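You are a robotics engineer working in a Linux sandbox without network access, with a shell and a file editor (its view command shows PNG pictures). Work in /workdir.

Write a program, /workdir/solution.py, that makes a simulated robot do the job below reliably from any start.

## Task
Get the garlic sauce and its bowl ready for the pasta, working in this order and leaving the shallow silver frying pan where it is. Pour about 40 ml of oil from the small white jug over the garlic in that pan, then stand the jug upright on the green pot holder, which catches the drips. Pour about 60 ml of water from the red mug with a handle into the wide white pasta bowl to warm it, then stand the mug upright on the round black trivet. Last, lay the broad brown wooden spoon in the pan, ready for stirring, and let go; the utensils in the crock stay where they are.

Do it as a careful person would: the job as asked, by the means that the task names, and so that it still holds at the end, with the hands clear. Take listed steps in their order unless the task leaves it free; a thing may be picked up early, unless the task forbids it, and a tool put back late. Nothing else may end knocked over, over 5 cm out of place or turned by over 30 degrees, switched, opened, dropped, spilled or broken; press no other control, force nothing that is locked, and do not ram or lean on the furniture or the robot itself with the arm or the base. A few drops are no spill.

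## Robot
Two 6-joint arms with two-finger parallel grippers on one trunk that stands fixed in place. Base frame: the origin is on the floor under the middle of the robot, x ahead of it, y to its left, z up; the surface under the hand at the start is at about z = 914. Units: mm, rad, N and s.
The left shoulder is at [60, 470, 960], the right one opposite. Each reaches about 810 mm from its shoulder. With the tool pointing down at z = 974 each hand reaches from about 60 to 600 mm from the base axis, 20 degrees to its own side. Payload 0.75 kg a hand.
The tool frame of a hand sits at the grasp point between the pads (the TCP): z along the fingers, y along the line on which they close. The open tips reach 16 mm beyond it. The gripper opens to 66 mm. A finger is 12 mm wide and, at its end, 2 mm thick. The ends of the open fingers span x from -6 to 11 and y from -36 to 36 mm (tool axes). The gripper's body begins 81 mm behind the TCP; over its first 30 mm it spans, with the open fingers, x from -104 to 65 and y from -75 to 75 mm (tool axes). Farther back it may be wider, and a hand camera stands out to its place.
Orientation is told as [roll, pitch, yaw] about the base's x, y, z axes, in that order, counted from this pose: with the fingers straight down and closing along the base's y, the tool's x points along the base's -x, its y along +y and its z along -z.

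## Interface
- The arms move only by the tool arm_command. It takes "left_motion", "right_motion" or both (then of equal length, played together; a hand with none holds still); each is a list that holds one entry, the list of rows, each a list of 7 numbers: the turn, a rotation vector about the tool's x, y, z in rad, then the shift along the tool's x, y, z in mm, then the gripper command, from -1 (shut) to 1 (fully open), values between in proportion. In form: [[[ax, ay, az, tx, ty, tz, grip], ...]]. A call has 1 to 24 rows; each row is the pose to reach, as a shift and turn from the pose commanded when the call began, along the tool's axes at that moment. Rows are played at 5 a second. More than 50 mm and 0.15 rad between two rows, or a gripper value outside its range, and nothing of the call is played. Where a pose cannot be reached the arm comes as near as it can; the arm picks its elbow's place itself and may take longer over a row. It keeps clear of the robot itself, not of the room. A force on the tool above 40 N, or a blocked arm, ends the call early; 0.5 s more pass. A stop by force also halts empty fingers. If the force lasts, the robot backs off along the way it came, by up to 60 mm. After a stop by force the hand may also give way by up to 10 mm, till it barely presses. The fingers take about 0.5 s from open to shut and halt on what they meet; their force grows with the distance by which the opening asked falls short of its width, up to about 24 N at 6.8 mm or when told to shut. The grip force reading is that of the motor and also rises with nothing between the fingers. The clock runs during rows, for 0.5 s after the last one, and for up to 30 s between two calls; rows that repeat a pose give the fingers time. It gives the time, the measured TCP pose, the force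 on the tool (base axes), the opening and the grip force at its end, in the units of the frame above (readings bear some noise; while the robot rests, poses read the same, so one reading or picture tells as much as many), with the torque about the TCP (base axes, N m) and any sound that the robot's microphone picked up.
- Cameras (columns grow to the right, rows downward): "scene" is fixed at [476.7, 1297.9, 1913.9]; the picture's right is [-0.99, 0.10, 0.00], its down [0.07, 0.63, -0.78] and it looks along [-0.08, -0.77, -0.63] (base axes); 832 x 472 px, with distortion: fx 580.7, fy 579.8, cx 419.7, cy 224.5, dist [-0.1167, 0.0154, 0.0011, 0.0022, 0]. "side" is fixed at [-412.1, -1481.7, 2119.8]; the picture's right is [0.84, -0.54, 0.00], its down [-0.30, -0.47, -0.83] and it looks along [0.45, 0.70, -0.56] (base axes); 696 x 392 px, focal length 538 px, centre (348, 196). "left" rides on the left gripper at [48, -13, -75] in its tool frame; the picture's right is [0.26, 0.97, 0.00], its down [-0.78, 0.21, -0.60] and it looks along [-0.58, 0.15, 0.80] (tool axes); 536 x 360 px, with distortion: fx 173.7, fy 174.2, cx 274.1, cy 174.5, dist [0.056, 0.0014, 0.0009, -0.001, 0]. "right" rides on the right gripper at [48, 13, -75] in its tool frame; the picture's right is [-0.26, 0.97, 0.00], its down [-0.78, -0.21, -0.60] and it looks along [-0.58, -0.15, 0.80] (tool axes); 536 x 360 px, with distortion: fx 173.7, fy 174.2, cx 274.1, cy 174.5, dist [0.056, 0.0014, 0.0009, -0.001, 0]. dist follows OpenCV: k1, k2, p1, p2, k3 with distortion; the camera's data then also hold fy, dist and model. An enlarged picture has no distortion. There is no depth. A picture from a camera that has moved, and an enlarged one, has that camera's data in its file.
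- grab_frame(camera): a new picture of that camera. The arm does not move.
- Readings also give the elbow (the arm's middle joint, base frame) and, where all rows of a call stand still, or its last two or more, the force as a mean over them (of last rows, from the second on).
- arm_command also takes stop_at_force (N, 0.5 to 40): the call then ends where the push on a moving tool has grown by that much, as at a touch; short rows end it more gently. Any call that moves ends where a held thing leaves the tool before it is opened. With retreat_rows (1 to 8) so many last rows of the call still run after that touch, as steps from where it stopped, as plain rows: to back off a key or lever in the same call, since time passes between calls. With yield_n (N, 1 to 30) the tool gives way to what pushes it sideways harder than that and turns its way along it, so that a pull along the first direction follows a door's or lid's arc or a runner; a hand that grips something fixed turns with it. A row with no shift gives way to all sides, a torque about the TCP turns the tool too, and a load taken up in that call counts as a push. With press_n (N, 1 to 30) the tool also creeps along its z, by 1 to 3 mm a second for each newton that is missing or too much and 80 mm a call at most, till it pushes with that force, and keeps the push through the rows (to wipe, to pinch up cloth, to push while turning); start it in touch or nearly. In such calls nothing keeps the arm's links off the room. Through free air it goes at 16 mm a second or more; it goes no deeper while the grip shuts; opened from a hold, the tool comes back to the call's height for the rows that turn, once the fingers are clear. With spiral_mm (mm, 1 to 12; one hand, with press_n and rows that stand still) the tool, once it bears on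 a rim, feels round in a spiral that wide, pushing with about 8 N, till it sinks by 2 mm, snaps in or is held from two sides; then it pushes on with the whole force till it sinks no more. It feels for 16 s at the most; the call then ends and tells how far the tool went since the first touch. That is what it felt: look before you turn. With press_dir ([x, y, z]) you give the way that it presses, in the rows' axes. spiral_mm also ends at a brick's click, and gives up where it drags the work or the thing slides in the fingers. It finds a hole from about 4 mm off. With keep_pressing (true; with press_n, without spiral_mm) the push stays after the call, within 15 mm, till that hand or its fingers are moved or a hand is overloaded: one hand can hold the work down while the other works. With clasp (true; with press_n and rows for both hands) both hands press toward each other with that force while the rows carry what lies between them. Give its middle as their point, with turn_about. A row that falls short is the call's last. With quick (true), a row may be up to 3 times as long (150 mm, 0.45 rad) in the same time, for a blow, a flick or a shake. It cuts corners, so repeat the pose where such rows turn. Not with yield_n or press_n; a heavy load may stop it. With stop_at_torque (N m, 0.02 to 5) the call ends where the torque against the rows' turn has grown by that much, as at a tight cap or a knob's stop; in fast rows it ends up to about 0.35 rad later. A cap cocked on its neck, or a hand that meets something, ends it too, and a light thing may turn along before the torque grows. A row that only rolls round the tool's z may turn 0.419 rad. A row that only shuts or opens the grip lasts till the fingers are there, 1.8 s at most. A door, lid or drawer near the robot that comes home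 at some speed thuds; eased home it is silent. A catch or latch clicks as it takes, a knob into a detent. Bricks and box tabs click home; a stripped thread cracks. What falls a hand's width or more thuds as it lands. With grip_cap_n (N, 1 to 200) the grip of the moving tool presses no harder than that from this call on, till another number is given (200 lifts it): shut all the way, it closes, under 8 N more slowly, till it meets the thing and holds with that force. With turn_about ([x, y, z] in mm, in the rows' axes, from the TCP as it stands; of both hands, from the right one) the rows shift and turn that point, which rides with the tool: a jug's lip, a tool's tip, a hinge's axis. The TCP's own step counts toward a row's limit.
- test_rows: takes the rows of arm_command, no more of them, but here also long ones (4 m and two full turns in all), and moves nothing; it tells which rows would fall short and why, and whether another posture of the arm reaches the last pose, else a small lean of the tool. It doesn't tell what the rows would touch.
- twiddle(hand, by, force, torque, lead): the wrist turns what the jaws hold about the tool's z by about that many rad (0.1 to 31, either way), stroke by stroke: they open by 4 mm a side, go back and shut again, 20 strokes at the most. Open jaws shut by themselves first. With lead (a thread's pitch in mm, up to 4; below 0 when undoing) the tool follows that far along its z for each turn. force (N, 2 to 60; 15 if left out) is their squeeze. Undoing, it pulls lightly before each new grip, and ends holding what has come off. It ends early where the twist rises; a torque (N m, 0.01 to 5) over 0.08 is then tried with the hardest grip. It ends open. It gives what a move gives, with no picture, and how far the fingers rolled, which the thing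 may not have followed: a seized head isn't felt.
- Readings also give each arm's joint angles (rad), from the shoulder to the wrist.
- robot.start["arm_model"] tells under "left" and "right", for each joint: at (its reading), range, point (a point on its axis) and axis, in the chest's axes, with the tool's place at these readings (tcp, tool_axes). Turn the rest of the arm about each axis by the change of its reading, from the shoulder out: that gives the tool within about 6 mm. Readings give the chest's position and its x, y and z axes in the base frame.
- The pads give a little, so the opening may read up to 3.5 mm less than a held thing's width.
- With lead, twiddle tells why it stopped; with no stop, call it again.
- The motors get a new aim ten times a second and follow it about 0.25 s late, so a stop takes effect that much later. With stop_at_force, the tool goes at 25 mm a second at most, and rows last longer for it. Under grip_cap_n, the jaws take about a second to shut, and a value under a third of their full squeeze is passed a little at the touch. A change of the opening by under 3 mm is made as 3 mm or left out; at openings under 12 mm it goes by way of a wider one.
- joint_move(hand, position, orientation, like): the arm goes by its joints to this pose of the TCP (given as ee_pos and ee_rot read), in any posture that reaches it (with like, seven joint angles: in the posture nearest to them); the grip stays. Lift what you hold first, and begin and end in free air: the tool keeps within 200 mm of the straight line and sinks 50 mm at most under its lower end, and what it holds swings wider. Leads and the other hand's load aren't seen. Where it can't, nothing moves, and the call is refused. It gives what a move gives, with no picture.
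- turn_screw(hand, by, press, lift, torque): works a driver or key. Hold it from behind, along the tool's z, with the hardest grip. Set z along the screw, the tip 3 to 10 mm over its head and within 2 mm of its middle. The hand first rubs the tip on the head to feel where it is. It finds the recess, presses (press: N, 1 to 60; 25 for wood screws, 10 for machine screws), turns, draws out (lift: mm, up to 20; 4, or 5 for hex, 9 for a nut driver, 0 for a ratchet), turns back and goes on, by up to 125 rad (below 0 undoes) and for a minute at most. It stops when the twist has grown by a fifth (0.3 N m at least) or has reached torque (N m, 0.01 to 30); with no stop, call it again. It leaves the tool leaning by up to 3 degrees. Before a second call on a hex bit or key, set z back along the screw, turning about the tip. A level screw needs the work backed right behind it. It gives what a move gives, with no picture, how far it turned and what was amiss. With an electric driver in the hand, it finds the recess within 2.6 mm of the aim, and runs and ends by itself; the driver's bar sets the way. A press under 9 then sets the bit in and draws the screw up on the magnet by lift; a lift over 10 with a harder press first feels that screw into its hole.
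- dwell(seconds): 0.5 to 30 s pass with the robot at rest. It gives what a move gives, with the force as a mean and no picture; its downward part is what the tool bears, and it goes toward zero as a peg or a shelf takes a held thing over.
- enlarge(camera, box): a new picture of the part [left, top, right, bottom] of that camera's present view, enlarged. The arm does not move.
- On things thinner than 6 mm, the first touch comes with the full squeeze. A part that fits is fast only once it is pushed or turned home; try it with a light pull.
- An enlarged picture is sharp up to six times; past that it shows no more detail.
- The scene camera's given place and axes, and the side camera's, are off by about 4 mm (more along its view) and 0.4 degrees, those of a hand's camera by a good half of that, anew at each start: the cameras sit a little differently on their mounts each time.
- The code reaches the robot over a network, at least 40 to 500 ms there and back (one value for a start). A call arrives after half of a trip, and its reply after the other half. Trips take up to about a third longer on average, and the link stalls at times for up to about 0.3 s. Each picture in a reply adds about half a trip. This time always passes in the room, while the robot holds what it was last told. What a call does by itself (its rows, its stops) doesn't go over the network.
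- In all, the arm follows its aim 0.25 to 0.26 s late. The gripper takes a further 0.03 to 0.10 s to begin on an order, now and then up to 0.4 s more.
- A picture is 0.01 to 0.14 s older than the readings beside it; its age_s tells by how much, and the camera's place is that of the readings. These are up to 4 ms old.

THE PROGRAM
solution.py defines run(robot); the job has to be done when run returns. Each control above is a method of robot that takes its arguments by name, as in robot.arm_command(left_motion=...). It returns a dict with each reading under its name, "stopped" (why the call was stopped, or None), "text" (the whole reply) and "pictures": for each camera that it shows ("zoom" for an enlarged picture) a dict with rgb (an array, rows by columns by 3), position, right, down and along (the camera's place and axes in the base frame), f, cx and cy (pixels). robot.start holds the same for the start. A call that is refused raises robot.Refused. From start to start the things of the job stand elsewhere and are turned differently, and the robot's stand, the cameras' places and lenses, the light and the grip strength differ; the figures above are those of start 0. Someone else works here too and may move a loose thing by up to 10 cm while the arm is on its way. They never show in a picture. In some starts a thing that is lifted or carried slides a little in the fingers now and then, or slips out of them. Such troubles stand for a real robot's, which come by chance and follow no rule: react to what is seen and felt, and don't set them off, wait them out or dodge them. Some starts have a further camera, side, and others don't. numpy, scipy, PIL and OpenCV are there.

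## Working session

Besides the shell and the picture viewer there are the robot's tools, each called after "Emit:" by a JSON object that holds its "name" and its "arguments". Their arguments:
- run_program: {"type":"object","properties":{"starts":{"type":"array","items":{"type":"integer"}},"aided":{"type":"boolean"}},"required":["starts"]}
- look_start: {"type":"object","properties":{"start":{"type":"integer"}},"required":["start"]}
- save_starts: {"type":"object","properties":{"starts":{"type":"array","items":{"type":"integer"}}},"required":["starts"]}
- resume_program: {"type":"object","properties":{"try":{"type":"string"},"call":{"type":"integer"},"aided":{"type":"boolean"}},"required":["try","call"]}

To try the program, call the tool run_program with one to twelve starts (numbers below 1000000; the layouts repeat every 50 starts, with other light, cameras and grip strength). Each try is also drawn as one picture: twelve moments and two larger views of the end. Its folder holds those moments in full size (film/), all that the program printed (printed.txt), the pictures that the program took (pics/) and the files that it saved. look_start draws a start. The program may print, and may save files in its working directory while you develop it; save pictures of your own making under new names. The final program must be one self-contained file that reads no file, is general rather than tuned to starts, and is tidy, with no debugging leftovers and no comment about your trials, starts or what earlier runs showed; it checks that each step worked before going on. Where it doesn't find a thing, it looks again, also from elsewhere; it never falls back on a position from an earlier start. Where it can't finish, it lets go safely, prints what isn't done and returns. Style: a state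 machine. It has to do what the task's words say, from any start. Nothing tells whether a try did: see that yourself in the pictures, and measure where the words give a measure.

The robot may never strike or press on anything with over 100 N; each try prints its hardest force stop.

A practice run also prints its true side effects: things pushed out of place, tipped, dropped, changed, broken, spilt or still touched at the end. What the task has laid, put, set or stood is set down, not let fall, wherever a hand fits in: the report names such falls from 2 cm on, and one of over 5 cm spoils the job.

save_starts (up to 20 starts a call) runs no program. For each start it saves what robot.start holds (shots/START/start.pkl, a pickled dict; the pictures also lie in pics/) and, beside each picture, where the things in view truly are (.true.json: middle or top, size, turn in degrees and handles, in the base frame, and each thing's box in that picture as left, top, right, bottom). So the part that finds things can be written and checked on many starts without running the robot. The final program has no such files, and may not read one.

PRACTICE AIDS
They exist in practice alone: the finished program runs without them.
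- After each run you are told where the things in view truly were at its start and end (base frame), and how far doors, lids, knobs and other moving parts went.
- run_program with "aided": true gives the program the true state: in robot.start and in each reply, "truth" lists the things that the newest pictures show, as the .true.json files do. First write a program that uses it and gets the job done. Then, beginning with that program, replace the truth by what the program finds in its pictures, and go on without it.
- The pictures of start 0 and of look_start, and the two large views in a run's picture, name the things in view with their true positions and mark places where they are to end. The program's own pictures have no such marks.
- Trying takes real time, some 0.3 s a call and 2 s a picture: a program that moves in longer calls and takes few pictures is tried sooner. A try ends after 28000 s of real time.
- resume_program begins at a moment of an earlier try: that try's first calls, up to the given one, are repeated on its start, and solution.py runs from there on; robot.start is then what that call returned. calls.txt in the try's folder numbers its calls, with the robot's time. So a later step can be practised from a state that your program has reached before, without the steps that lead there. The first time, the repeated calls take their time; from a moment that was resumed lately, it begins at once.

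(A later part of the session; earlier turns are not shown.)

```bash
cd /workdir && ls src dev runs | head -120 && wc -l src/* && cat src/a_geometry.py src/b_pictures.py src/c_shapes.py
```

```text
dev:
chk.py
circ.py
common.py
e1.py
e10.py
e11.py
e12.py
e13.py
e14.py
e14a.py
e15.py
e16.py
e17.py
e18.py
e19.py
e2.py
e20.py
e3.py
e4.py
e5.py
e6.py
e7.py
e8.py
e9.py
fit0.py
fr.py
gz.py
herr.pkl
herr.py
herr2.py
hook.py
jugfit.pkl
jugviews.pkl
lev.py
lib.py
lib0.py
manh.py
mk.sh
nn.sh
none.py
o0.pkl
o0.txt
o1.pkl
o1.txt
refine.py
refine2.py
shape.py
shape2.py
sub.py
sum6.sh
t1.py
t10.py
t11.py
t12.py
t13.py
t14.py
t15.py
t16.py
t17.py
t18.py
t19.py
t2.py
t20.py
t21.py
t22.py
t23.py
t24.py
t25.py
t26.py
t27.py
t28.py
t29.py
t3.py
t30.py
t31.py
t32.py
t33.py
t34.py
t35.py
t36.py
t37.py
t38.py
t39.py
t4.py
t40.py
t41.py
t42.py
t43.py
t44.py
t45.py
t46.py
t47.py
t48.py
t49.py
t4b.py
t5.py
t6.py
t7.py
t8.py
t9.py
tmp_012_start1.pkl
tmp_013_start9.pkl
tmp_014_start1.pkl
tmp_014_start14.pkl
tmp_014_start9.pkl
views.pkl

runs:
003_start0
004_start1
005_start8
006_start8
007_start1
007_start17
008_start17
008_start3
009_start17
009_start3
010_start52
  169 src/a_geometry.py
  210 src/b_pictures.py
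  209 src/c_shapes.py
  180 src/d_search.py
  226 src/e_arm.py
  280 src/f_plan.py
  120 src/g_kitchen.py
  228 src/h_cook.py
  251 src/i_program.py
 1873 total
"""Oil over the garlic, water into the pasta bowl, wooden spoon into the pan.

Lengths are in mm, angles in rad, volumes in ml. A pose is a 4 x 4 matrix in the base frame.
"""
from collections import Counter, namedtuple
from contextlib import suppress
from copy import copy
from dataclasses import dataclass
from enum import Enum, auto
from functools import cache, cached_property
from itertools import product

import cv2
import numpy as np
from scipy.interpolate import CubicSpline, PchipInterpolator
from scipy.optimize import least_squares
from scipy.spatial.transform import Rotation

COUNTER = 914.0
X, Y, Z = np.eye(3)
inv = np.linalg.inv
norm = np.linalg.norm


class Trouble(Exception):
    """A step did not work and has to be done again."""


# ---------------------------------------------------------------- geometry

def rot(vector):
    vector = np.asarray(vector, float)
    return Rotation.from_rotvec(vector.reshape(-1, 3)).as_matrix().reshape(vector.shape + (3,))


def rotvec(matrix):
    return Rotation.from_matrix(matrix).as_rotvec()


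def pose(rotation=np.eye(3), position=(0, 0, 0)):
    rotation, position = np.asarray(rotation), np.asarray(position)
    result = np.zeros(np.broadcast_shapes(rotation.shape[:-2], position.shape[:-1]) + (4, 4))
    result[..., :3, :3], result[..., :3, 3], result[..., 3, 3] = rotation, position, 1
    return result


def spin(axis, angle):
    return rot(np.multiply.outer(angle, axis))


def apply(frame, points):
    return np.asarray(points, float) @ np.swapaxes(frame[..., :3, :3], -1, -2) + (
        frame[..., None, :3, 3] if frame.ndim > 2 else frame[:3, 3])


def shifted(frame, step):
    return pose(frame[..., :3, :3], frame[..., :3, 3] + step)


def turned(frame, vector, pivot):
    rotation = rot(vector)
    return pose(rotation @ frame[:3, :3], pivot + rotation @ (frame[:3, 3] - pivot))


def difference(a, b):
    """The turn and the shift, in base axes, that lead from pose a to pose b."""
    return np.r_[rotvec(b[:3, :3] @ a[:3, :3].T), b[:3, 3] - a[:3, 3]]


def nudged(frame, twist):
    return pose(rot(twist[:3]) @ frame[:3, :3], frame[:3, 3] + twist[3:])


def between(a, b, mm, rad):
    """Evenly spaced poses after a, up to b."""
    twist = difference(a, b)
    count = int(max(norm(twist[:3]) / rad, norm(twist[3:]) / mm)) + 1
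    steps = np.outer(np.arange(1, count + 1) / count, twist)
    return pose(rot(steps[:, :3]) @ a[:3, :3], a[:3, 3] + steps[:, 3:])


def unit(vectors):
    return vectors / (norm(vectors, axis=-1, keepdims=True) + 1e-12)


def wrap(angle):
    return (angle + np.pi) % (2 * np.pi) - np.pi


def bearing(vector):
    return np.arctan2(vector[..., 1], vector[..., 0])


def polar(radius, angle, height=0.0):
    return np.stack(np.broadcast_arrays(radius * np.cos(angle), radius * np.sin(angle), height), -1)


def ramp(value, zero, one):
    return np.clip((value - zero) / (one - zero), 0, 1)


def around(count):
    return np.linspace(-np.pi, np.pi, count, endpoint=False)


def apart(a, b):
    """The level distance between two poses."""
    return norm((a - b)[..., :2, 3], axis=-1)


def tilt_of(frame):
    return np.arccos(np.clip(frame[2, 2], -1, 1))


def upright(frame, height=None):
    return pose(spin(Z, bearing(frame[:3, 0])), frame[:3, 3] if height is None else [*frame[:2, 3], height])


# ---------------------------------------------------------------- kinematics

SHOULDER = {"left": np.array([60.0, 470.0, 960.0]), "right": np.array([60.0, -470.0, 960.0])}
MIRROR = {"left": -1, "right": 1}
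UPPER_ARM, FOREARM, HAND_LENGTH, ELBOW_BEND = 305.9, 300.0, 199.7, 0.196
JOINT_MIN = np.array([-3.054, -1.815, 0.035, -3.054, -1.8326, -3.054])
JOINT_MAX = np.array([3.054, 1.2217, 3.107, 3.054, 2.199, 3.054])
DOWN = np.diag([-1.0, 1.0, -1.0])


def inverse_kinematics(side, tools, offsets):
    """The joint readings for each tool pose, elbow up and wrist bent forward, and how many rad they have to spare."""
    reach = tools[..., :3, 3] - HAND_LENGTH * tools[..., :3, 2] - SHOULDER[side]
    distance = norm(reach, axis=-1)
    cosine = (distance ** 2 - UPPER_ARM ** 2 - FOREARM ** 2) / (2 * UPPER_ARM * FOREARM)
    elbow, waist, mirror = np.arccos(np.clip(cosine, -1, 1)), bearing(reach), MIRROR[side]
    lift = np.arccos(reach[..., 2] / distance) - np.arctan2(FOREARM * np.sin(elbow), UPPER_ARM + FOREARM * np.cos(elbow))
    wrist = np.swapaxes(spin(Z, waist) @ spin(Y, lift + elbow), -1, -2) @ tools[..., :3, :3]
    bend = np.arccos(np.clip(wrist[..., 2, 2], -1, 1))
    joints = np.stack([mirror * waist, lift - ELBOW_BEND, elbow + ELBOW_BEND, mirror * bearing(wrist[..., :2, 2]), bend,
                       mirror * np.arctan2(wrist[..., 2, 1], -wrist[..., 2, 0])], -1) - offsets
    slack = np.minimum(joints - JOINT_MIN, JOINT_MAX - joints).min(-1)
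    stretch = np.where(cosine < 1, elbow - offsets[2], 1 - cosine)
    return joints, np.minimum(slack, np.minimum(stretch - 0.1, bend - 0.1))


def forward_kinematics(side, joints):
    """The tool pose, and the places of shoulder, elbow and wrist."""
    q, mirror = np.moveaxis(joints, -1, 0), MIRROR[side]
    waist = spin(Z, mirror * q[0])
    forearm = waist @ spin(Y, q[1] + q[2])
    hand = forearm @ spin(Z, mirror * q[3]) @ spin(Y, q[4]) @ spin(Z, mirror * q[5])
    elbow = SHOULDER[side] + UPPER_ARM * (waist @ spin(Y, q[1] + ELBOW_BEND))[..., 2]
    wrist = elbow + FOREARM * forearm[..., 2]
    return pose(hand, wrist + HAND_LENGTH * hand[..., 2]), np.stack(np.broadcast_arrays(SHOULDER[side], elbow, wrist), -2)


# Sections of a finger, with a margin: z, half its width, and the distances of its inner and outer face from the pad.
FINGER = np.array([(-72, 28, 7, 34), (-56, 26, 5.5, 34), (-44, 27.5, 5, 34), (-36, 23.5, 4.5, 25), (16, 9.5, -0.5, 9)])


def behind_fingers(points, eye, gap):
    """Which points the fingers cover for the hand's camera; all in tool axes."""
    depths = np.arange(-72, 16.1, 2)
    width, inner, outer = (np.interp(depths, FINGER[:, 0], sizes) for sizes in FINGER.T[1:])
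    rays = (points - eye)[..., None, :]
    share = (depths - eye[2]) / np.maximum(rays[..., 2], 1e-3)
    x, y = abs(eye[0] + share * rays[..., 0]), abs(eye[1] + share * rays[..., 1]) - gap / 2
    return ((share < 1.05) & (x < width) & (y > inner) & (y < outer)).any(-1)


# ---------------------------------------------------------------- pictures

ANY, RED = 0, 1    # kinds of edge: any change of colour, or red on the inner side
Outline = namedtuple("Outline", "points tangents outward kinds")
Fit = namedtuple("Fit", "pose support")


def joined(outlines):
    return Outline(*(np.concatenate(parts) for parts in zip(*outlines)))


def outline_of(points, tangents, outward, kind=ANY, keep=None):
    parts = (points, unit(tangents), np.broadcast_to(outward, points.shape), np.full(len(points), kind))
    return Outline(*(part if keep is None else part[keep] for part in parts))


def moved(outline, frame):
    rotation = frame[:3, :3].T
    return Outline(apply(frame, outline.points), outline.tangents @ rotation, outline.outward @ rotation, outline.kinds)


class Picture:
    """A picture with its camera model.

    `hidden` tells which points the robot's own body covers, and `closer` takes an enlarged picture around some points.
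    """
    DIRECTIONS = 16

    def __init__(self, data):
        self.rgb = np.asarray(data["rgb"], np.uint8)
        self.size = np.array(self.rgb.shape[1::-1])
        self.focal = np.array([data["f"], data.get("fy") or data["f"]], float)
        self.centre = np.array([data["cx"], data["cy"]], float)
        self.distortion = np.array(data["dist"] if data.get("dist") is not None else np.zeros(5), float)
        self.pose = pose(np.column_stack([data["right"], data["down"], data["along"]]), data["position"])
        self.hidden = lambda points: np.zeros(points.shape[:-1], bool)
        self.closer, self._edge_maps = None, {}

    @property
    def eye(self):
        return self.pose[:3, 3]

    def project(self, points):
        local = (points - self.eye) @ self.pose[:3, :3]
        x, y = np.moveaxis(np.clip(local[..., :2] / np.maximum(local[..., 2:], 1.0), -2, 2), -1, 0)
        k1, k2, p1, p2, k3 = self.distortion
        square = x * x + y * y
        gain = 1 + square * (k1 + square * (k2 + square * k3))
        return self.centre + self.focal * np.stack([x * gain + 2 * p1 * x * y + p2 * (square + 2 * x * x),
                                                    y * gain + 2 * p2 * x * y + p1 * (square + 2 * y * y)], -1)

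    def shows(self, points):
        pixels = self.project(points)
        return ((pixels > 3) & (pixels < self.size - 4)).all(-1) & ~self.hidden(points)

    def cover(self, clouds):
        """Hide all that lies behind the hull of one of these clouds of points."""
        mask = np.zeros(self.size[::-1], np.uint8)
        for cloud in clouds:
            cv2.fillConvexPoly(mask, cv2.convexHull(self.project(cloud).astype(np.int32)), 1)
        self.hidden = lambda points: self.lookup(mask, self.project(points)) > 0

    def lookup(self, image, pixels):
        index = np.clip(np.round(pixels).astype(int), 0, self.size - 1)
        return image[index[..., 1], index[..., 0]]

    def sample(self, image, pixels):
        pixels = pixels.astype(np.float32)
        return cv2.remap(image, pixels[..., 0], pixels[..., 1], cv2.INTER_LINEAR, borderMode=cv2.BORDER_REPLICATE)

    @cached_property
    def colour(self):
        """Log brightness, redness and yellowness: their steps hardly depend on the light."""
        logs = np.log(cv2.GaussianBlur(self.rgb.astype(np.float32), (0, 0), 0.8 if self.distortion.any() else 1.2) + 12)
        return np.dstack([logs.mean(2), 2.5 * (logs[..., 0] - logs[..., 1]), 2.5 * (logs[..., 1] - logs[..., 2])])

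    def edge_map(self, slack):
        """Strength (0 to 1) of the edges within `slack` pixels, by kind and direction."""
        if not self._edge_maps:
            across, down = (cv2.Sobel(self.colour, cv2.CV_32F, k, 1 - k) / 8 for k in (1, 0))
            half = self.DIRECTIONS // 2
            slopes = [across * np.float32(np.cos(a)) + down * np.float32(np.sin(a)) for a in around(self.DIRECTIONS)[:half]]
            sizes = [cv2.sqrt(cv2.transform(s * s, np.ones((1, 3), np.float32))) for s in slopes]
            plain = [(sizes[k] - 2 * sizes[k - half // 2]) / (sizes[k] + 0.03) for k in range(half)]
            red = [(sign * slopes[k][..., 1] - 2 * abs(slopes[k - half // 2][..., 1])) / (abs(slopes[k][..., 1]) + 0.1)
                   for sign in (-1, 1) for k in range(half)]
            self._edge_maps[0] = (255 * np.clip(plain + plain + red, 0, 1)).astype(np.uint8)
        if slack not in self._edge_maps:
            kernel = cv2.getStructuringElement(cv2.MORPH_ELLIPSE, (slack // 2 * 2 + 1,) * 2)
            self._edge_maps[slack] = np.array([cv2.GaussianBlur(cv2.dilate(layer, kernel), (0, 0), slack / 2)
                                               for layer in self._edge_maps[0]])
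        return self._edge_maps[slack]

    def normals(self, outline):
        """Where an outline lies in the picture, and its outward normals there."""
        pixels = self.project(outline.points)
        along = unit(self.project(outline.points + 0.3 * outline.tangents) - pixels)
        normals = along[:, ::-1] * [1, -1]
        outward = self.project(outline.points + 0.3 * outline.outward) - pixels
        return pixels, normals * np.where((normals * outward).sum(1) < 0, -1, 1)[:, None]

    def edge_strength(self, pixels, normals, kinds, slack):
        direction = np.round((bearing(normals) + np.pi) / (2 * np.pi) * self.DIRECTIONS).astype(int) % self.DIRECTIONS
        index = np.clip(np.round(pixels).astype(int), 0, self.size - 1)
        return self.edge_map(slack)[kinds * self.DIRECTIONS + direction, index[..., 1], index[..., 0]] / 255

    def nearest_edges(self, pixels, normals, kinds, span):
        """The offset along each normal to the best edge within `span` pixels, and its weight."""
        offsets = np.arange(-span - 0.5, span + 0.6, 0.5)
        slopes = 2 * np.gradient(self.sample(self.colour, pixels[:, None] + normals[:, None] * offsets[:, None]), axis=1)
        strength = np.where(kinds[:, None] == RED, np.maximum(-slopes[..., 1], 0) / 2, norm(slopes, axis=2))
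        rows = np.arange(len(pixels))
        best = np.clip((strength * np.exp(-0.7 * (offsets / span) ** 2)).argmax(1), 1, len(offsets) - 2)
        before, peak, after = (strength[rows, best + k] for k in (-1, 0, 1))
        refinement = np.clip((before - after) / (2 * (before - 2 * peak + after) - 1e-9), -1, 1)
        return offsets[best] + refinement / 2, np.minimum(peak / 0.04, 1) * (peak >= np.maximum(before, after))


def visible_outline(picture, shape, frame):
    outline = moved(shape.outline(apply(inv(frame), picture.eye)), frame)
    shown = picture.shows(outline.points)
    return Outline(*(part[shown] for part in outline))


def linearised(picture, shape, frame, modes):
    """A shape's edges in a picture, and how they move with each mode: a turn about its middle, with a shift."""
    outline = visible_outline(picture, shape, frame)
    if len(outline.points) < 20:
        return None
    pixels, normals = picture.normals(outline)
    motions = [np.cross(mode[:3], outline.points - apply(frame, shape.middle)) + mode[3:] for mode in modes]
    slopes = np.stack([(picture.project(outline.points + 1e-3 * m) - pixels) / 1e-3 for m in motions], -1)
    return pixels, normals, outline.kinds, slopes


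def fit_shape(picture, shape, guess, modes):
    """Lay a shape's outline onto a picture. Each row of `modes` is a way in which the guess may be off, at a usual size."""
    amounts, random = np.zeros(len(modes)), np.random.default_rng(0)

    def placed():
        twist = amounts @ modes
< truncated lines 442-455 >
...           strength = picture.edge_strength(pixels + np.einsum("nij,kj->kni", slopes, trials), normals, kinds, slack)
            best = trials[np.argsort(0.002 * ((amounts + trials) ** 2).sum(1) - strength.mean(1))[:25]]
            trials = np.vstack([best, np.repeat(best, 20, 0) + random.normal(size=(500, len(modes))) * best.std(0) * 0.5])
        amounts = amounts + best[0]
    for span in (4, 3, 2, 2):
        edges = linearised(picture, shape, placed(), modes)
        if edges is None:
            return Fit(guess, 0.0)
        pixels, normals, kinds, slopes = edges
        offsets, weights = picture.nearest_edges(pixels, normals, kinds, span)
        slopes, step = np.einsum("ni,nij->nj", normals, slopes), 0 * amounts
        for _ in range(6):
            trust = weights / (1 + ((offsets - slopes @ step) / (0.35 * span)) ** 2) ** 2
            step = np.linalg.solve((slopes.T * trust) @ slopes + 4 * np.eye(len(modes)), (slopes.T * trust) @ offsets - 4 * amounts)
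        amounts = amounts + step
    return Fit(placed(), picture.edge_strength(pixels + normals * (slopes @ step)[:, None], normals, kinds, 1).mean())


def straight_lines(picture):
    """The straight edges in a picture: the rays to their ends, in camera axes, and their lengths."""
    grid = np.stack(np.meshgrid(*(np.arange(0, n, 0.5) for n in picture.size)), -1)

    def rays(pixels):
        return np.insert((pixels - picture.centre) / picture.focal, 2, 1, axis=-1)

    grey = (255 * (picture.rgb.mean(2) / 255) ** 0.6).astype(np.uint8)
    straightened = picture.sample(grey, picture.project(apply(picture.pose, 2000 * rays(grid))))
    found = cv2.createLineSegmentDetector(cv2.LSD_REFINE_STD, 0.6, 0.7, 1.0).detect(straightened)[0]
    ends = np.zeros((0, 2, 2)) if found is None else found.reshape(-1, 2, 2) / 2
    lengths = norm(ends[:, 0] - ends[:, 1], axis=1)
    keep = (lengths > 10) & picture.shows(apply(picture.pose, 2000 * rays(ends.mean(1))))
    return unit(rays(ends[keep])), lengths[keep]


def line_errors(lines, orientations):
    """For each camera orientation, the angle by which each line misses the nearest of the room's three directions."""
    normals, middles = (unit(v) @ np.swapaxes(orientations, -1, -2) for v in (np.cross(lines[:, 0], lines[:, 1]), lines.sum(1)))
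    errors = normals / np.sqrt(np.maximum(1 - middles ** 2, 0.04))
    return np.take_along_axis(errors, abs(errors).argmin(-1)[..., None], -1)[..., 0]


def line_spread(lengths):
    return np.hypot(0.006, 1.2 / lengths ** 1.5)


def fixed_camera_turn(picture):
    """The small turn that makes the room's edges run along its three directions."""
    lines, lengths = straight_lines(picture)

    def residuals(scaled):
        misses = 2 * line_errors(lines, rot(0.007 * scaled) @ picture.pose[:3, :3]) / line_spread(lengths)
        return np.r_[0.7 * misses / np.sqrt(1 + misses ** 2 / 2), scaled]

    return 0.007 * least_squares(residuals, np.zeros(3)).x


# ---------------------------------------------------------------- shapes

def tube(line, eye, half_width, half_depth):
    """Both sides of a thin bar along a line, as seen from the eye; its width lies along y."""
    tangents = np.gradient(line, axis=0)
    side = unit(np.cross(tangents, line - eye))
    reach = np.hypot(half_width * side[:, 1], half_depth * norm(side[:, ::2], axis=1))[:, None]
    return np.vstack([line + reach * side, line - reach * side]), np.vstack([tangents] * 2), np.vstack([side, -side])


class Vessel:
    """A round vessel. Its origin is the middle of its foot, and its handle points along x.

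    `looks` rates its colours from 0 to 1, `wet` the step in colour from its liquid up to its wall.
    """
    yaws, stands_out, opening, gaps, least_support = np.zeros(1), False, 33, (2.5, 12), 0.3

    def __init__(self, name, profile, wall, floor, spout, handle, section, most_lean, kind, wet, looks):
        heights, radii = np.transpose(profile)
        self.name, self.wall, self.floor, self.spout, self.section, self.kind = name, wall, floor, spout, section, kind
        self.height, self.reach, self.profile = heights[-1], radii.max(), PchipInterpolator(heights, radii)
        self.middle, self.most_lean, self.wet, self.looks = 0.6 * self.height * Z, most_lean, wet, looks
        self.hull = np.vstack([polar(radius, around(8), height) for radius, height in ((45, 0), (80, 60), (50, self.height))])
        bend = PchipInterpolator(np.linspace(0, 1, len(handle)), handle)(np.linspace(0, 1, 30))
        self.handle = np.insert(bend, 1, 0, axis=1)
        rings = [polar(self.profile(height) - 6, around(10), height) for height in (6, 35, 65, self.height - 6)]
        self.skin = np.vstack(rings + [self.handle[8:24:5]])

    @cached_property
    def plain(self):
        """The same vessel without handle and spout: it looks alike however it is turned."""
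        plain = copy(self)
        plain.handle, plain.spout = [], 0.0
        return plain

    def radius(self, height, angle):
        height = np.clip(height, 0, self.height)
        flare = np.clip((height - self.height + 21) / 21, 0, 1) ** 1.5
        return self.profile(height) + self.spout * flare * np.exp(-(wrap(angle - np.pi) / 0.345) ** 2)

    def rim(self, angle):
        return polar(self.radius(self.height, angle) - self.wall / 2, angle, self.height - self.wall / 2)

    def patch(self, eye):
        heights = np.repeat([25, 40, 55, 70], 5)
        return polar(self.profile(heights), bearing(eye) + np.tile(np.linspace(-0.8, 0.8, 5), 4), heights)

    def inner_wall(self, height, angle):
        return polar(self.radius(height, angle) - self.wall, angle, height)

    def open_to(self, points, eye):
        """Which points of the inner wall the eye sees through the mouth."""
        flat = points.reshape(-1, 3)
        facing = (unit(flat * [1, 1, 0]) * unit(flat - eye)).sum(1) > 0.1
        return (facing & ~(self.depth_inside(flat, eye)[:, 2:] < self.wall + 1).any(1)).reshape(points.shape[:-1])

    @cached_property
    def cells(self):
        """The middles of the 2 mm cubes that make up the inside."""
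        axes = np.arange(-39, 40, 2.0), np.arange(-39, 40, 2.0), np.arange(self.floor + 1, self.height, 2.0)
        cells = np.stack(np.meshgrid(*axes), -1).reshape(-1, 3)
        return cells[norm(cells[:, :2], axis=1) < self.radius(cells[:, 2], bearing(cells)) - self.wall]

    def volumes(self, up, levels):
        """The volumes under these levels when this direction, in the vessel's axes, points up."""
        heights = np.sort(self.cells @ up)
        return 0.008 * np.searchsorted(heights, np.add.outer(levels, np.linspace(-0.95, 0.95, 20))).mean(-1)

    def capacity(self, lip, tilt):
        """What stays inside at this tilt toward the lip: all that lies under the lowest crest on the way out."""
        up = polar(-np.sin(tilt), lip, np.cos(tilt))
        wall = self.inner_wall(np.linspace(0.6, 0.99, 40)[:, None] * self.height, around(120))
        return self.volumes(up, (wall @ up).max(0).min())

    def depth_inside(self, points, eye):
        """How deep the lines of sight from these points to the eye run inside the vessel's outer skin."""
        way = points[:, None] + unit(eye - points)[:, None] * np.linspace(2, 100, 34)[:, None]
        depth = self.radius(way[..., 2], bearing(way)) - norm(way[..., :2], axis=-1)
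        return np.where((way[..., 2] > 0) & (way[..., 2] < self.height - self.wall / 2), depth, np.nan)

    def outline(self, eye):
        facing, distance = bearing(eye), norm(eye[:2])
        sides = []
        heights = np.linspace(4, self.height - 5, 400)
        radii = self.profile(heights)
        cosine = (radii - self.profile(heights, 1) * (heights - eye[2])) / distance
        for sign in (1, -1):
            angles = facing + sign * np.arccos(np.clip(cosine, -1, 1))
            line = polar(radii, angles, heights)
            tangents, round_there = np.gradient(line, axis=0), self.radius(heights, angles) < radii + 0.3
            spaced = np.diff(np.cumsum(norm(tangents, axis=1)) // 3.3, prepend=-1) > 0
            sides.append(outline_of(line, tangents, polar(1, angles), self.kind, (abs(cosine) < 1) & round_there & spaced))
        angles = facing + np.linspace(-1.3, 1.3, 24)
        sides.append(outline_of(polar(self.profile(1.5), angles, 1.5), polar(1, angles + np.pi / 2), polar(1, angles), self.kind))
        if len(self.handle):
            sides.append(outline_of(*tube(self.handle, eye, *self.section), self.kind))
        body = joined(sides)
        clear = ~(self.depth_inside(body.points, eye) > 0.7).any(1)
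        angles = around(96)
        line, tangents = self.rim(angles), self.rim(angles + 0.01) - self.rim(angles - 0.01)
        side = unit(np.cross(tangents, eye - line))
        nearness = (polar(1, angles) * unit(eye - line)).sum(1)
        outer = outline_of(line + side * self.wall / 2, tangents, side, self.kind, nearness < 0.1)
        if self.kind == RED:
            inner = outline_of(polar(self.reach - 1.35, angles, self.height - 1.25), tangents, -side, RED)
        else:
            inner = outline_of(line - side * self.wall / 2, tangents, -side, ANY, nearness > -0.05)
        return joined([Outline(*(part[clear] for part in body)), outer, inner])


class Dish:
    """A round, flat thing whose origin lies on the counter; things rest on it at the height `floor`.

    `looks` rates the colours of its patch (radius, height) from 0 to 1. A stream may be aimed `aims` off its middle,
    and the lip is held `lead` beyond the aim, since a thin stream runs back under it.
    """
    yaws, stands_out = np.zeros(1), True

    def __init__(self, name, radius, height, patch, floor, looks, aims=(), lead=0):
        self.name, self.reach, self.height, self.floor, self.looks = name, radius, height, floor, looks
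        self.middle, self.aims, self.lead = height * Z, aims, lead
        self.plain, self.spots = self, polar(patch[0] * np.sqrt(np.linspace(0.02, 1, 30)), 2.4 * np.arange(30), patch[1])

    def patch(self, eye):
        return self.spots

    def outline(self, eye):
        angles = around(90)
        return outline_of(polar(self.reach, angles, self.height), polar(1, angles + np.pi / 2), polar(1, angles))


class Mat(Dish):
    """A square mat with round corners."""
    yaws = around(12) / 4

    def outline(self, eye):
        sides = [(polar(1, angle), polar(1, angle + np.pi / 2)) for angle in around(4)]
        steps = np.linspace(-0.6, 0.6, 16)[:, None]
        return joined([outline_of(self.reach * (out + steps * along) + self.middle, along + 0 * steps, out) for out, along in sides])


class Utensil:
    """A flat utensil with rounded edges. Its origin is its middle, and its blade points along x.

    `hold` is the pose at which it is pinched: near to where it balances, with x along the two edges there.
    `looks` rates the colours of its blade from 0 to 1.
    """
    middle, blade, rounding, opening, gaps, least_support = np.zeros(3), 110 * X, 2.5, 66, (3, 64), 0.37

    def __init__(self, name, corners, hold, looks):
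        self.name, self.hold, self.looks = name, hold, looks
        corners = np.insert(corners + corners[:1], 2, 0, axis=1)
        lengths = np.r_[0, np.cumsum(norm(np.diff(corners, axis=0), axis=1))]
        curve, stations = CubicSpline(lengths, corners, bc_type="periodic"), np.arange(0, lengths[-1], 4)
        self.hull, self.tangents = curve(stations), unit(curve(stations, 1))
        self.outward = np.cross(self.tangents, Z)
        self.skin = self.grown(-7)

    def grown(self, width):
        return (self.hull + width * self.outward)[::6]

    def outline(self, eye):
        side = unit(np.cross(self.tangents, eye - self.hull))
        side *= np.sign((side * self.outward).sum(1))[:, None]
        return outline_of(self.hull + self.rounding * (side - self.outward), self.tangents, side)


class Fingertips:
    """The ends of the open fingers, in tool axes."""
    middle = np.zeros(3)

    @staticmethod
    def outline(eye):
        edges, steps = [], np.linspace(1.5, 8, 10)[:, None]
        for side in (1, -1):
            corner = np.array([9.3, 33 * side, 16])
            for along, outward in ((-X, -side * Y), (unit(side * Y - 0.23 * X), X)):
                edges.append(outline_of(corner + steps * along, along + 0 * steps, outward))
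        return joined(edges)


JUG = Vessel("jug", [(0, 27.7), (4, 29.1), (12, 31.6), (22, 34.7), (32, 37.4), (42, 37.1), (54, 34.7), (66, 32.0),
                     (78, 29.65), (88, 30.05), (100.2, 30.9)], wall=2.9, floor=4.0, spout=8.3,
             handle=[(34.3, 83.1), (38.5, 85.7), (46.1, 87.4), (55.3, 85.9), (63.7, 80.8), (69.5, 72.8), (71.2, 63.7),
                     (68.6, 54.6), (63.3, 45.6), (56.3, 37.5), (48.2, 31.2), (41, 28.9)], section=(6.7, 4.5),
             most_lean=0.45, kind=ANY, wet=lambda light, red, yellow: ramp(light - yellow / 2, 0, 0.1),
             looks=lambda light, red, yellow: ramp(light, -1.0, -0.5) * ramp(yellow, 0.15, -0.05) * ramp(abs(red + 0.12), 0.5, 0.25))
MUG = Vessel("mug", [(0, 36.3), (3, 37.6), (8, 37.8), (30, 38.3), (60, 38.9), (88, 39.4), (95.5, 39.8)],
             wall=3.4, floor=5.0, spout=0.0,
             handle=[(45, 77.5), (51.6, 80.5), (59.1, 78.5), (66.4, 71.8), (71.4, 59.5), (69.5, 46.5), (61.9, 34.6),
                     (52, 27.2), (42, 23.2)], section=(6.9, 4.5),
             most_lean=0.9, kind=RED, wet=lambda light, red, yellow: 0.3 + 0.7 * ramp(red, 0, 0.04),
             looks=lambda light, red, yellow: ramp(red, 0.8, 1.8))
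SPOON = Utensil("spoon", [(-152.5, -0.5), (-145.4, -8.4), (-127, -11.3), (-85.6, -10.8), (-39.5, -9.8), (-2.7, -10.5), (13.3, -13.1),
                          (27.1, -20.8), (48, -31.6), (75.7, -38.9), (103.2, -41.2), (128.5, -35.8), (145.3, -24.4), (151.7, -10.7),
                          (151.8, 7.9), (147, 23.8), (133.2, 30.5), (107.8, 28.6), (75.8, 21.8), (48.1, 16), (24.9, 12),
                          (-2.7, 10.7), (-48.7, 10.6), (-94.8, 11.1), (-131.6, 11.3), (-145.3, 8.5)],
                hold=pose(spin(Z, -0.08), (61, -8.5, 0)),
                looks=lambda light, red, yellow: ramp(red, 0.25, 0.55) * ramp(yellow, 0.45, 0.85) * ramp(light, -0.9, -0.5))
PAN = Dish("pan", radius=133, height=63, patch=(75, 26), floor=26, aims=(0, 25, 48, 68),
           looks=lambda light, red, yellow: (0.4 + 0.6 * ramp(yellow, 0.1, 0.6)) * ramp(red, -1.2, -0.7))
BOWL = Dish("bowl", radius=115.5, height=44, patch=(100, 38), floor=8, aims=(0, 20), lead=20,
            looks=lambda light, red, yellow: ramp(light, 0.0, 0.3) * ramp(yellow, 0.0, -0.25))
TRIVET = Dish("trivet", radius=90, height=14.5, patch=(80, 16), floor=18,
              looks=lambda light, red, yellow: (ramp(light, 0.0, -0.3) * ramp(light, -1.6, -1.2)
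                                                * ramp(np.hypot(red, yellow + 0.1), 0.6, 0.3)))
HOLDER = Mat("pot holder", radius=92, height=6, patch=(75, 12), floor=12, looks=lambda light, red, yellow: ramp(red, -0.4, -0.9))
```

```bash
cd /workdir && cat src/d_search.py
```

```text
# ---------------------------------------------------------------- finding things

def grid_around(centre, reach, step):
    axes = [np.arange(-r, r + 1e-6, step) for r in np.broadcast_to(reach, 2)]
    return np.insert(np.stack(np.meshgrid(*axes), -1).reshape(-1, 2), 2, 0, axis=1) + centre


def worktop(side):
    """The spots on the counter and the stove that an arm can work at."""
    spots = grid_around([560, 0, COUNTER], (330, 900), 6)
    return spots[norm((spots - SHOULDER[side])[:, :2], axis=1) < 840]


def counter_colour(picture):
    """The colour of the free counter on the left; where that is out of view, the middling colour of the picture."""
    points = grid_around([560, 400, COUNTER], (200, 350), 20)
    points = points[picture.shows(points)]
    colours = picture.lookup(picture.colour, picture.project(points)) if len(points) > 100 else picture.colour[::4, ::4]
    return np.median(colours.reshape(-1, 3), axis=0)


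def masked_mean(values, shown):
    return (values * shown).sum(-1) / (shown.sum(-1) + 0.1 * shown.shape[-1]) * 1.1


def all_round(strength, shown, normals):
    """A mean of edge strengths that is high only if the edges show on all sides."""
    sectors = np.eye(8)[np.round(bearing(normals) / (np.pi / 4)).astype(int) % 8]
    means = ((strength * shown) @ sectors + 0.4) / (shown @ sectors + 2)
    return np.exp(np.log(means).mean(-1))


def match(picture, shape, spots, yaw, reference, slack):
    """How well colours and edges fit the shape if it stands on each of these neighbouring spots."""
    frame = pose(spin(Z, yaw), spots.mean(0))
    eye, steps = apply(inv(frame), picture.eye), (spots - frame[:3, 3])[:, None]

    def looks(pixels):
        return shape.looks(*np.moveaxis(picture.sample(picture.colour, pixels) - reference, -1, 0))

    points = apply(frame, shape.patch(eye)) + steps
    pixels = picture.project(points)
    scores = masked_mean(looks(pixels), picture.shows(points))
    likely = scores > 0.2
    if likely.any():
        outline = moved(shape.outline(eye), frame)
        points, normals = outline.points + steps[likely], picture.normals(outline)[1]
        pixels = picture.project(points)
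        strength = picture.edge_strength(pixels, normals, outline.kinds, slack)
        if shape.stands_out:
            strength *= 1 - 0.7 * looks(pixels + normals * 12 * picture.focal[0] / norm(eye))
        scores[likely] *= all_round(strength, picture.shows(points), normals)
    return scores * likely


def best_place(picture, shape, spots, reference):
    scores = np.array([match(picture, shape, spots, yaw, reference, 1) for yaw in shape.yaws])
    turn, spot = np.unravel_index(scores.argmax(), scores.shape)
    return scores.max(), pose(spin(Z, shape.yaws[turn]), spots[spot])


def likely_places(picture, shape, spots, reference):
    """The best few poses of a shape on or near the spots, each with its score."""
    tiles = np.unique(spots // 250, axis=0, return_inverse=True)[1].ravel()
    scores = np.zeros(len(spots))
    for tile in range(tiles.max() + 1):
        scores[tiles == tile] = match(picture, shape, spots[tiles == tile], 0.0, reference, 2)
    found = []
    while len(found) < 6 and scores.max() > 0.02:
        seed = spots[scores.argmax()]
        scores[norm(spots - seed, axis=1) < 50] = 0
        found.append(best_place(picture, shape, grid_around(seed, shape.reach / 5, 2.5), reference))
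    return sorted(found, key=lambda item: -item[0])


def blade_match(picture, colours, utensil, frames):
    """How well a map of the blade's colours fills the blade in each pose, and no more than that."""
    inside, outside = (masked_mean(picture.lookup(colours, picture.project(points)), picture.shows(points))
                       for points in (apply(frames, ring[ring[:, 0] > 80]) for ring in map(utensil.grown, (-10, 12))))
    return inside * (1 - outside)


def likely_lies(picture, colours, utensil, spots):
    """The best few poses of a utensil with its blade over one of the spots, level or with its handle propped up."""
    def score(frames):
        points = apply(frames, utensil.hull[::2])
        pixels = picture.project(points)
        along = picture.project(apply(frames, (utensil.hull + utensil.tangents)[::2])) - pixels
        edges = picture.edge_strength(pixels, along[..., ::-1] * [1, -1], ANY, 2)
        return blade_match(picture, colours, utensil, frames) * masked_mean(edges, picture.shows(points))

    spots = spots[picture.shows(spots) & (picture.lookup(colours, picture.project(spots)) > 0.4)]
    if not len(spots):
        return []
    turns = (spin(Z, around(120))[:, None] @ spin(Y, [0, 0.18])).reshape(-1, 1, 3, 3)
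    frames, found = pose(turns, spots) @ pose(position=-utensil.blade), []
    scores = np.array([score(row) for row in frames])
    while len(found) < 4 and scores.max() > 0.08:
        turn, spot = np.unravel_index(scores.argmax(), scores.shape)
        found.append(frames[turn, spot])
        note("lie", scores.max())
        scores[(turns[:, 0, :, 0] @ turns[turn, 0, :, 0] > 0.97)[:, None] & (norm(spots - spots[spot], axis=1) < 50)] = 0
    return found


def fit_utensil(picture, utensil, guesses, doubt):
    """Fit a utensil that lies about as in one of the guesses."""
    def fitted(start, size):
        turns = np.column_stack([start[:3, :3].T * [[0.012], [0.005], [0.005]], np.zeros((3, 3))])
        return fit_shape(picture, utensil, start, size * np.vstack([turns, np.eye(6)[3:]]))

    best = max((fitted(guess, doubt) for guess in guesses), key=lambda fit: fit.support)
    return fitted(best.pose, 3)


def recognise(picture, vessel, guess, tilt, shift):
    """Fit a standing vessel whose handle may point anywhere."""
    body = fit_shape(picture, vessel.plain, guess, np.diag([tilt, tilt, 1e-3, shift, shift, 3 + shift * tilt * 10])).pose
    turns = body @ pose(spin(Z, around(72)))
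    scores = []
    for turn in turns:
        outline = visible_outline(picture, vessel, turn)
        scores.append((picture.edge_strength(*picture.normals(outline), outline.kinds, 4) - 0.15).sum())
    return fit_shape(picture, vessel, turns[np.argmax(scores)], np.diag([tilt, tilt, 0.08, 2, 2, 2]))


def slips(thing, frame, tool):
    """The ways in which a pinched thing may have moved in the fingers, as modes for a fit."""
    up, across, lever = frame[:3, 2], tool[:3, 1], apply(frame, thing.middle) - apply(tool, 7 * Z)
    along = np.cross(up, across)
    hinges = [np.r_[axis, np.cross(axis, lever)] for axis in (0.04 * across, 0.045 * along, 0.12 * up)]
    return np.array(hinges + [np.r_[0.08 * up, 0, 0, 0]] + [np.r_[0, 0, 0, step] for step in (3 * up, 1.5 * across, 1.5 * along)])


def fit_in_hand(picture, thing, guess, tool):
    """Fit a pinched thing, which may have swung far round the line between the pads."""
    fits = []
    for swing in (0, 0.17, -0.17, 0.35, -0.35, 0.55, -0.55):
        start = turned(guess, swing * tool[:3, 1], apply(tool, 7 * Z))
        fits.append(fit_shape(picture, thing, start, slips(thing, start, tool)))
        if fits[-1].support > 0.42:
            break
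    best = max(fits, key=lambda fit: fit.support - 0.1 * norm(difference(guess, fit.pose)[:3])).pose
    return fit_shape(picture, thing, best, slips(thing, best, tool) / 2)


VOLUMES = np.arange(5, 200, 0.5)


def filling_scores(picture, vessel, frame):
    """For each of VOLUMES, how clearly the picture shows the edge that so much liquid would draw on the inner wall."""
    wall, up = vessel.inner_wall(np.arange(vessel.floor + 2, vessel.height - 4, 0.4)[:, None], around(120)), frame[2, :3]
    shown = vessel.open_to(wall[::5], apply(inv(frame), picture.eye)) & picture.shows(apply(frame, wall[::5]))
    shown = np.repeat(shown, 5, 0)[:len(wall)]
    if not shown.any():
        return 0 * VOLUMES
    facing = np.cross(np.gradient(wall, axis=1), np.gradient(wall, axis=0))[shown]
    level = np.cross(up, facing)
    pixels, normals = picture.normals(moved(outline_of(wall[shown], level, unit(np.cross(facing, level))), frame))

    def step(way):
        taps = [np.sign(k) * picture.sample(picture.colour, (pixels + k * way + j * way[:, ::-1] * [1, -1])[None])[0]
                for k in (-3, -1.5, 1.5, 3) for j in (-3, 0, 3)]
        return 2 * np.mean(taps, axis=0)

    across, along = step(normals), step(normals[:, ::-1] * [1, -1])
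    size = norm(across, axis=1)
    strength = np.clip((size - 1.5 * norm(along, axis=1)) / (size + 0.08), 0, 1) * vessel.wet(*across.T)
    nearness = np.maximum(1 - abs(VOLUMES[:, None] - vessel.volumes(up, wall[shown] @ up)) / 2, 0)
    return nearness @ strength / (nearness.sum(1) + 15)


def read_filling(scores, expected, doubt):
    """The volume that each picture's scores show near the one that they agree on; NaN where a picture shows none."""
    blur = np.exp(-0.5 * ((VOLUMES[:, None] - VOLUMES) / 4) ** 2)
    agreed = np.mean([(blur * row).max(1) for row in scores], axis=0) * np.exp(-0.1 * ((VOLUMES - expected) / doubt) ** 2)
    near = np.array(scores) * np.exp(-0.5 * ((VOLUMES - VOLUMES[agreed.argmax()]) / 10) ** 2)
    return np.where(near.max(1) > 0.2, VOLUMES[near.argmax(1)], np.nan)
```

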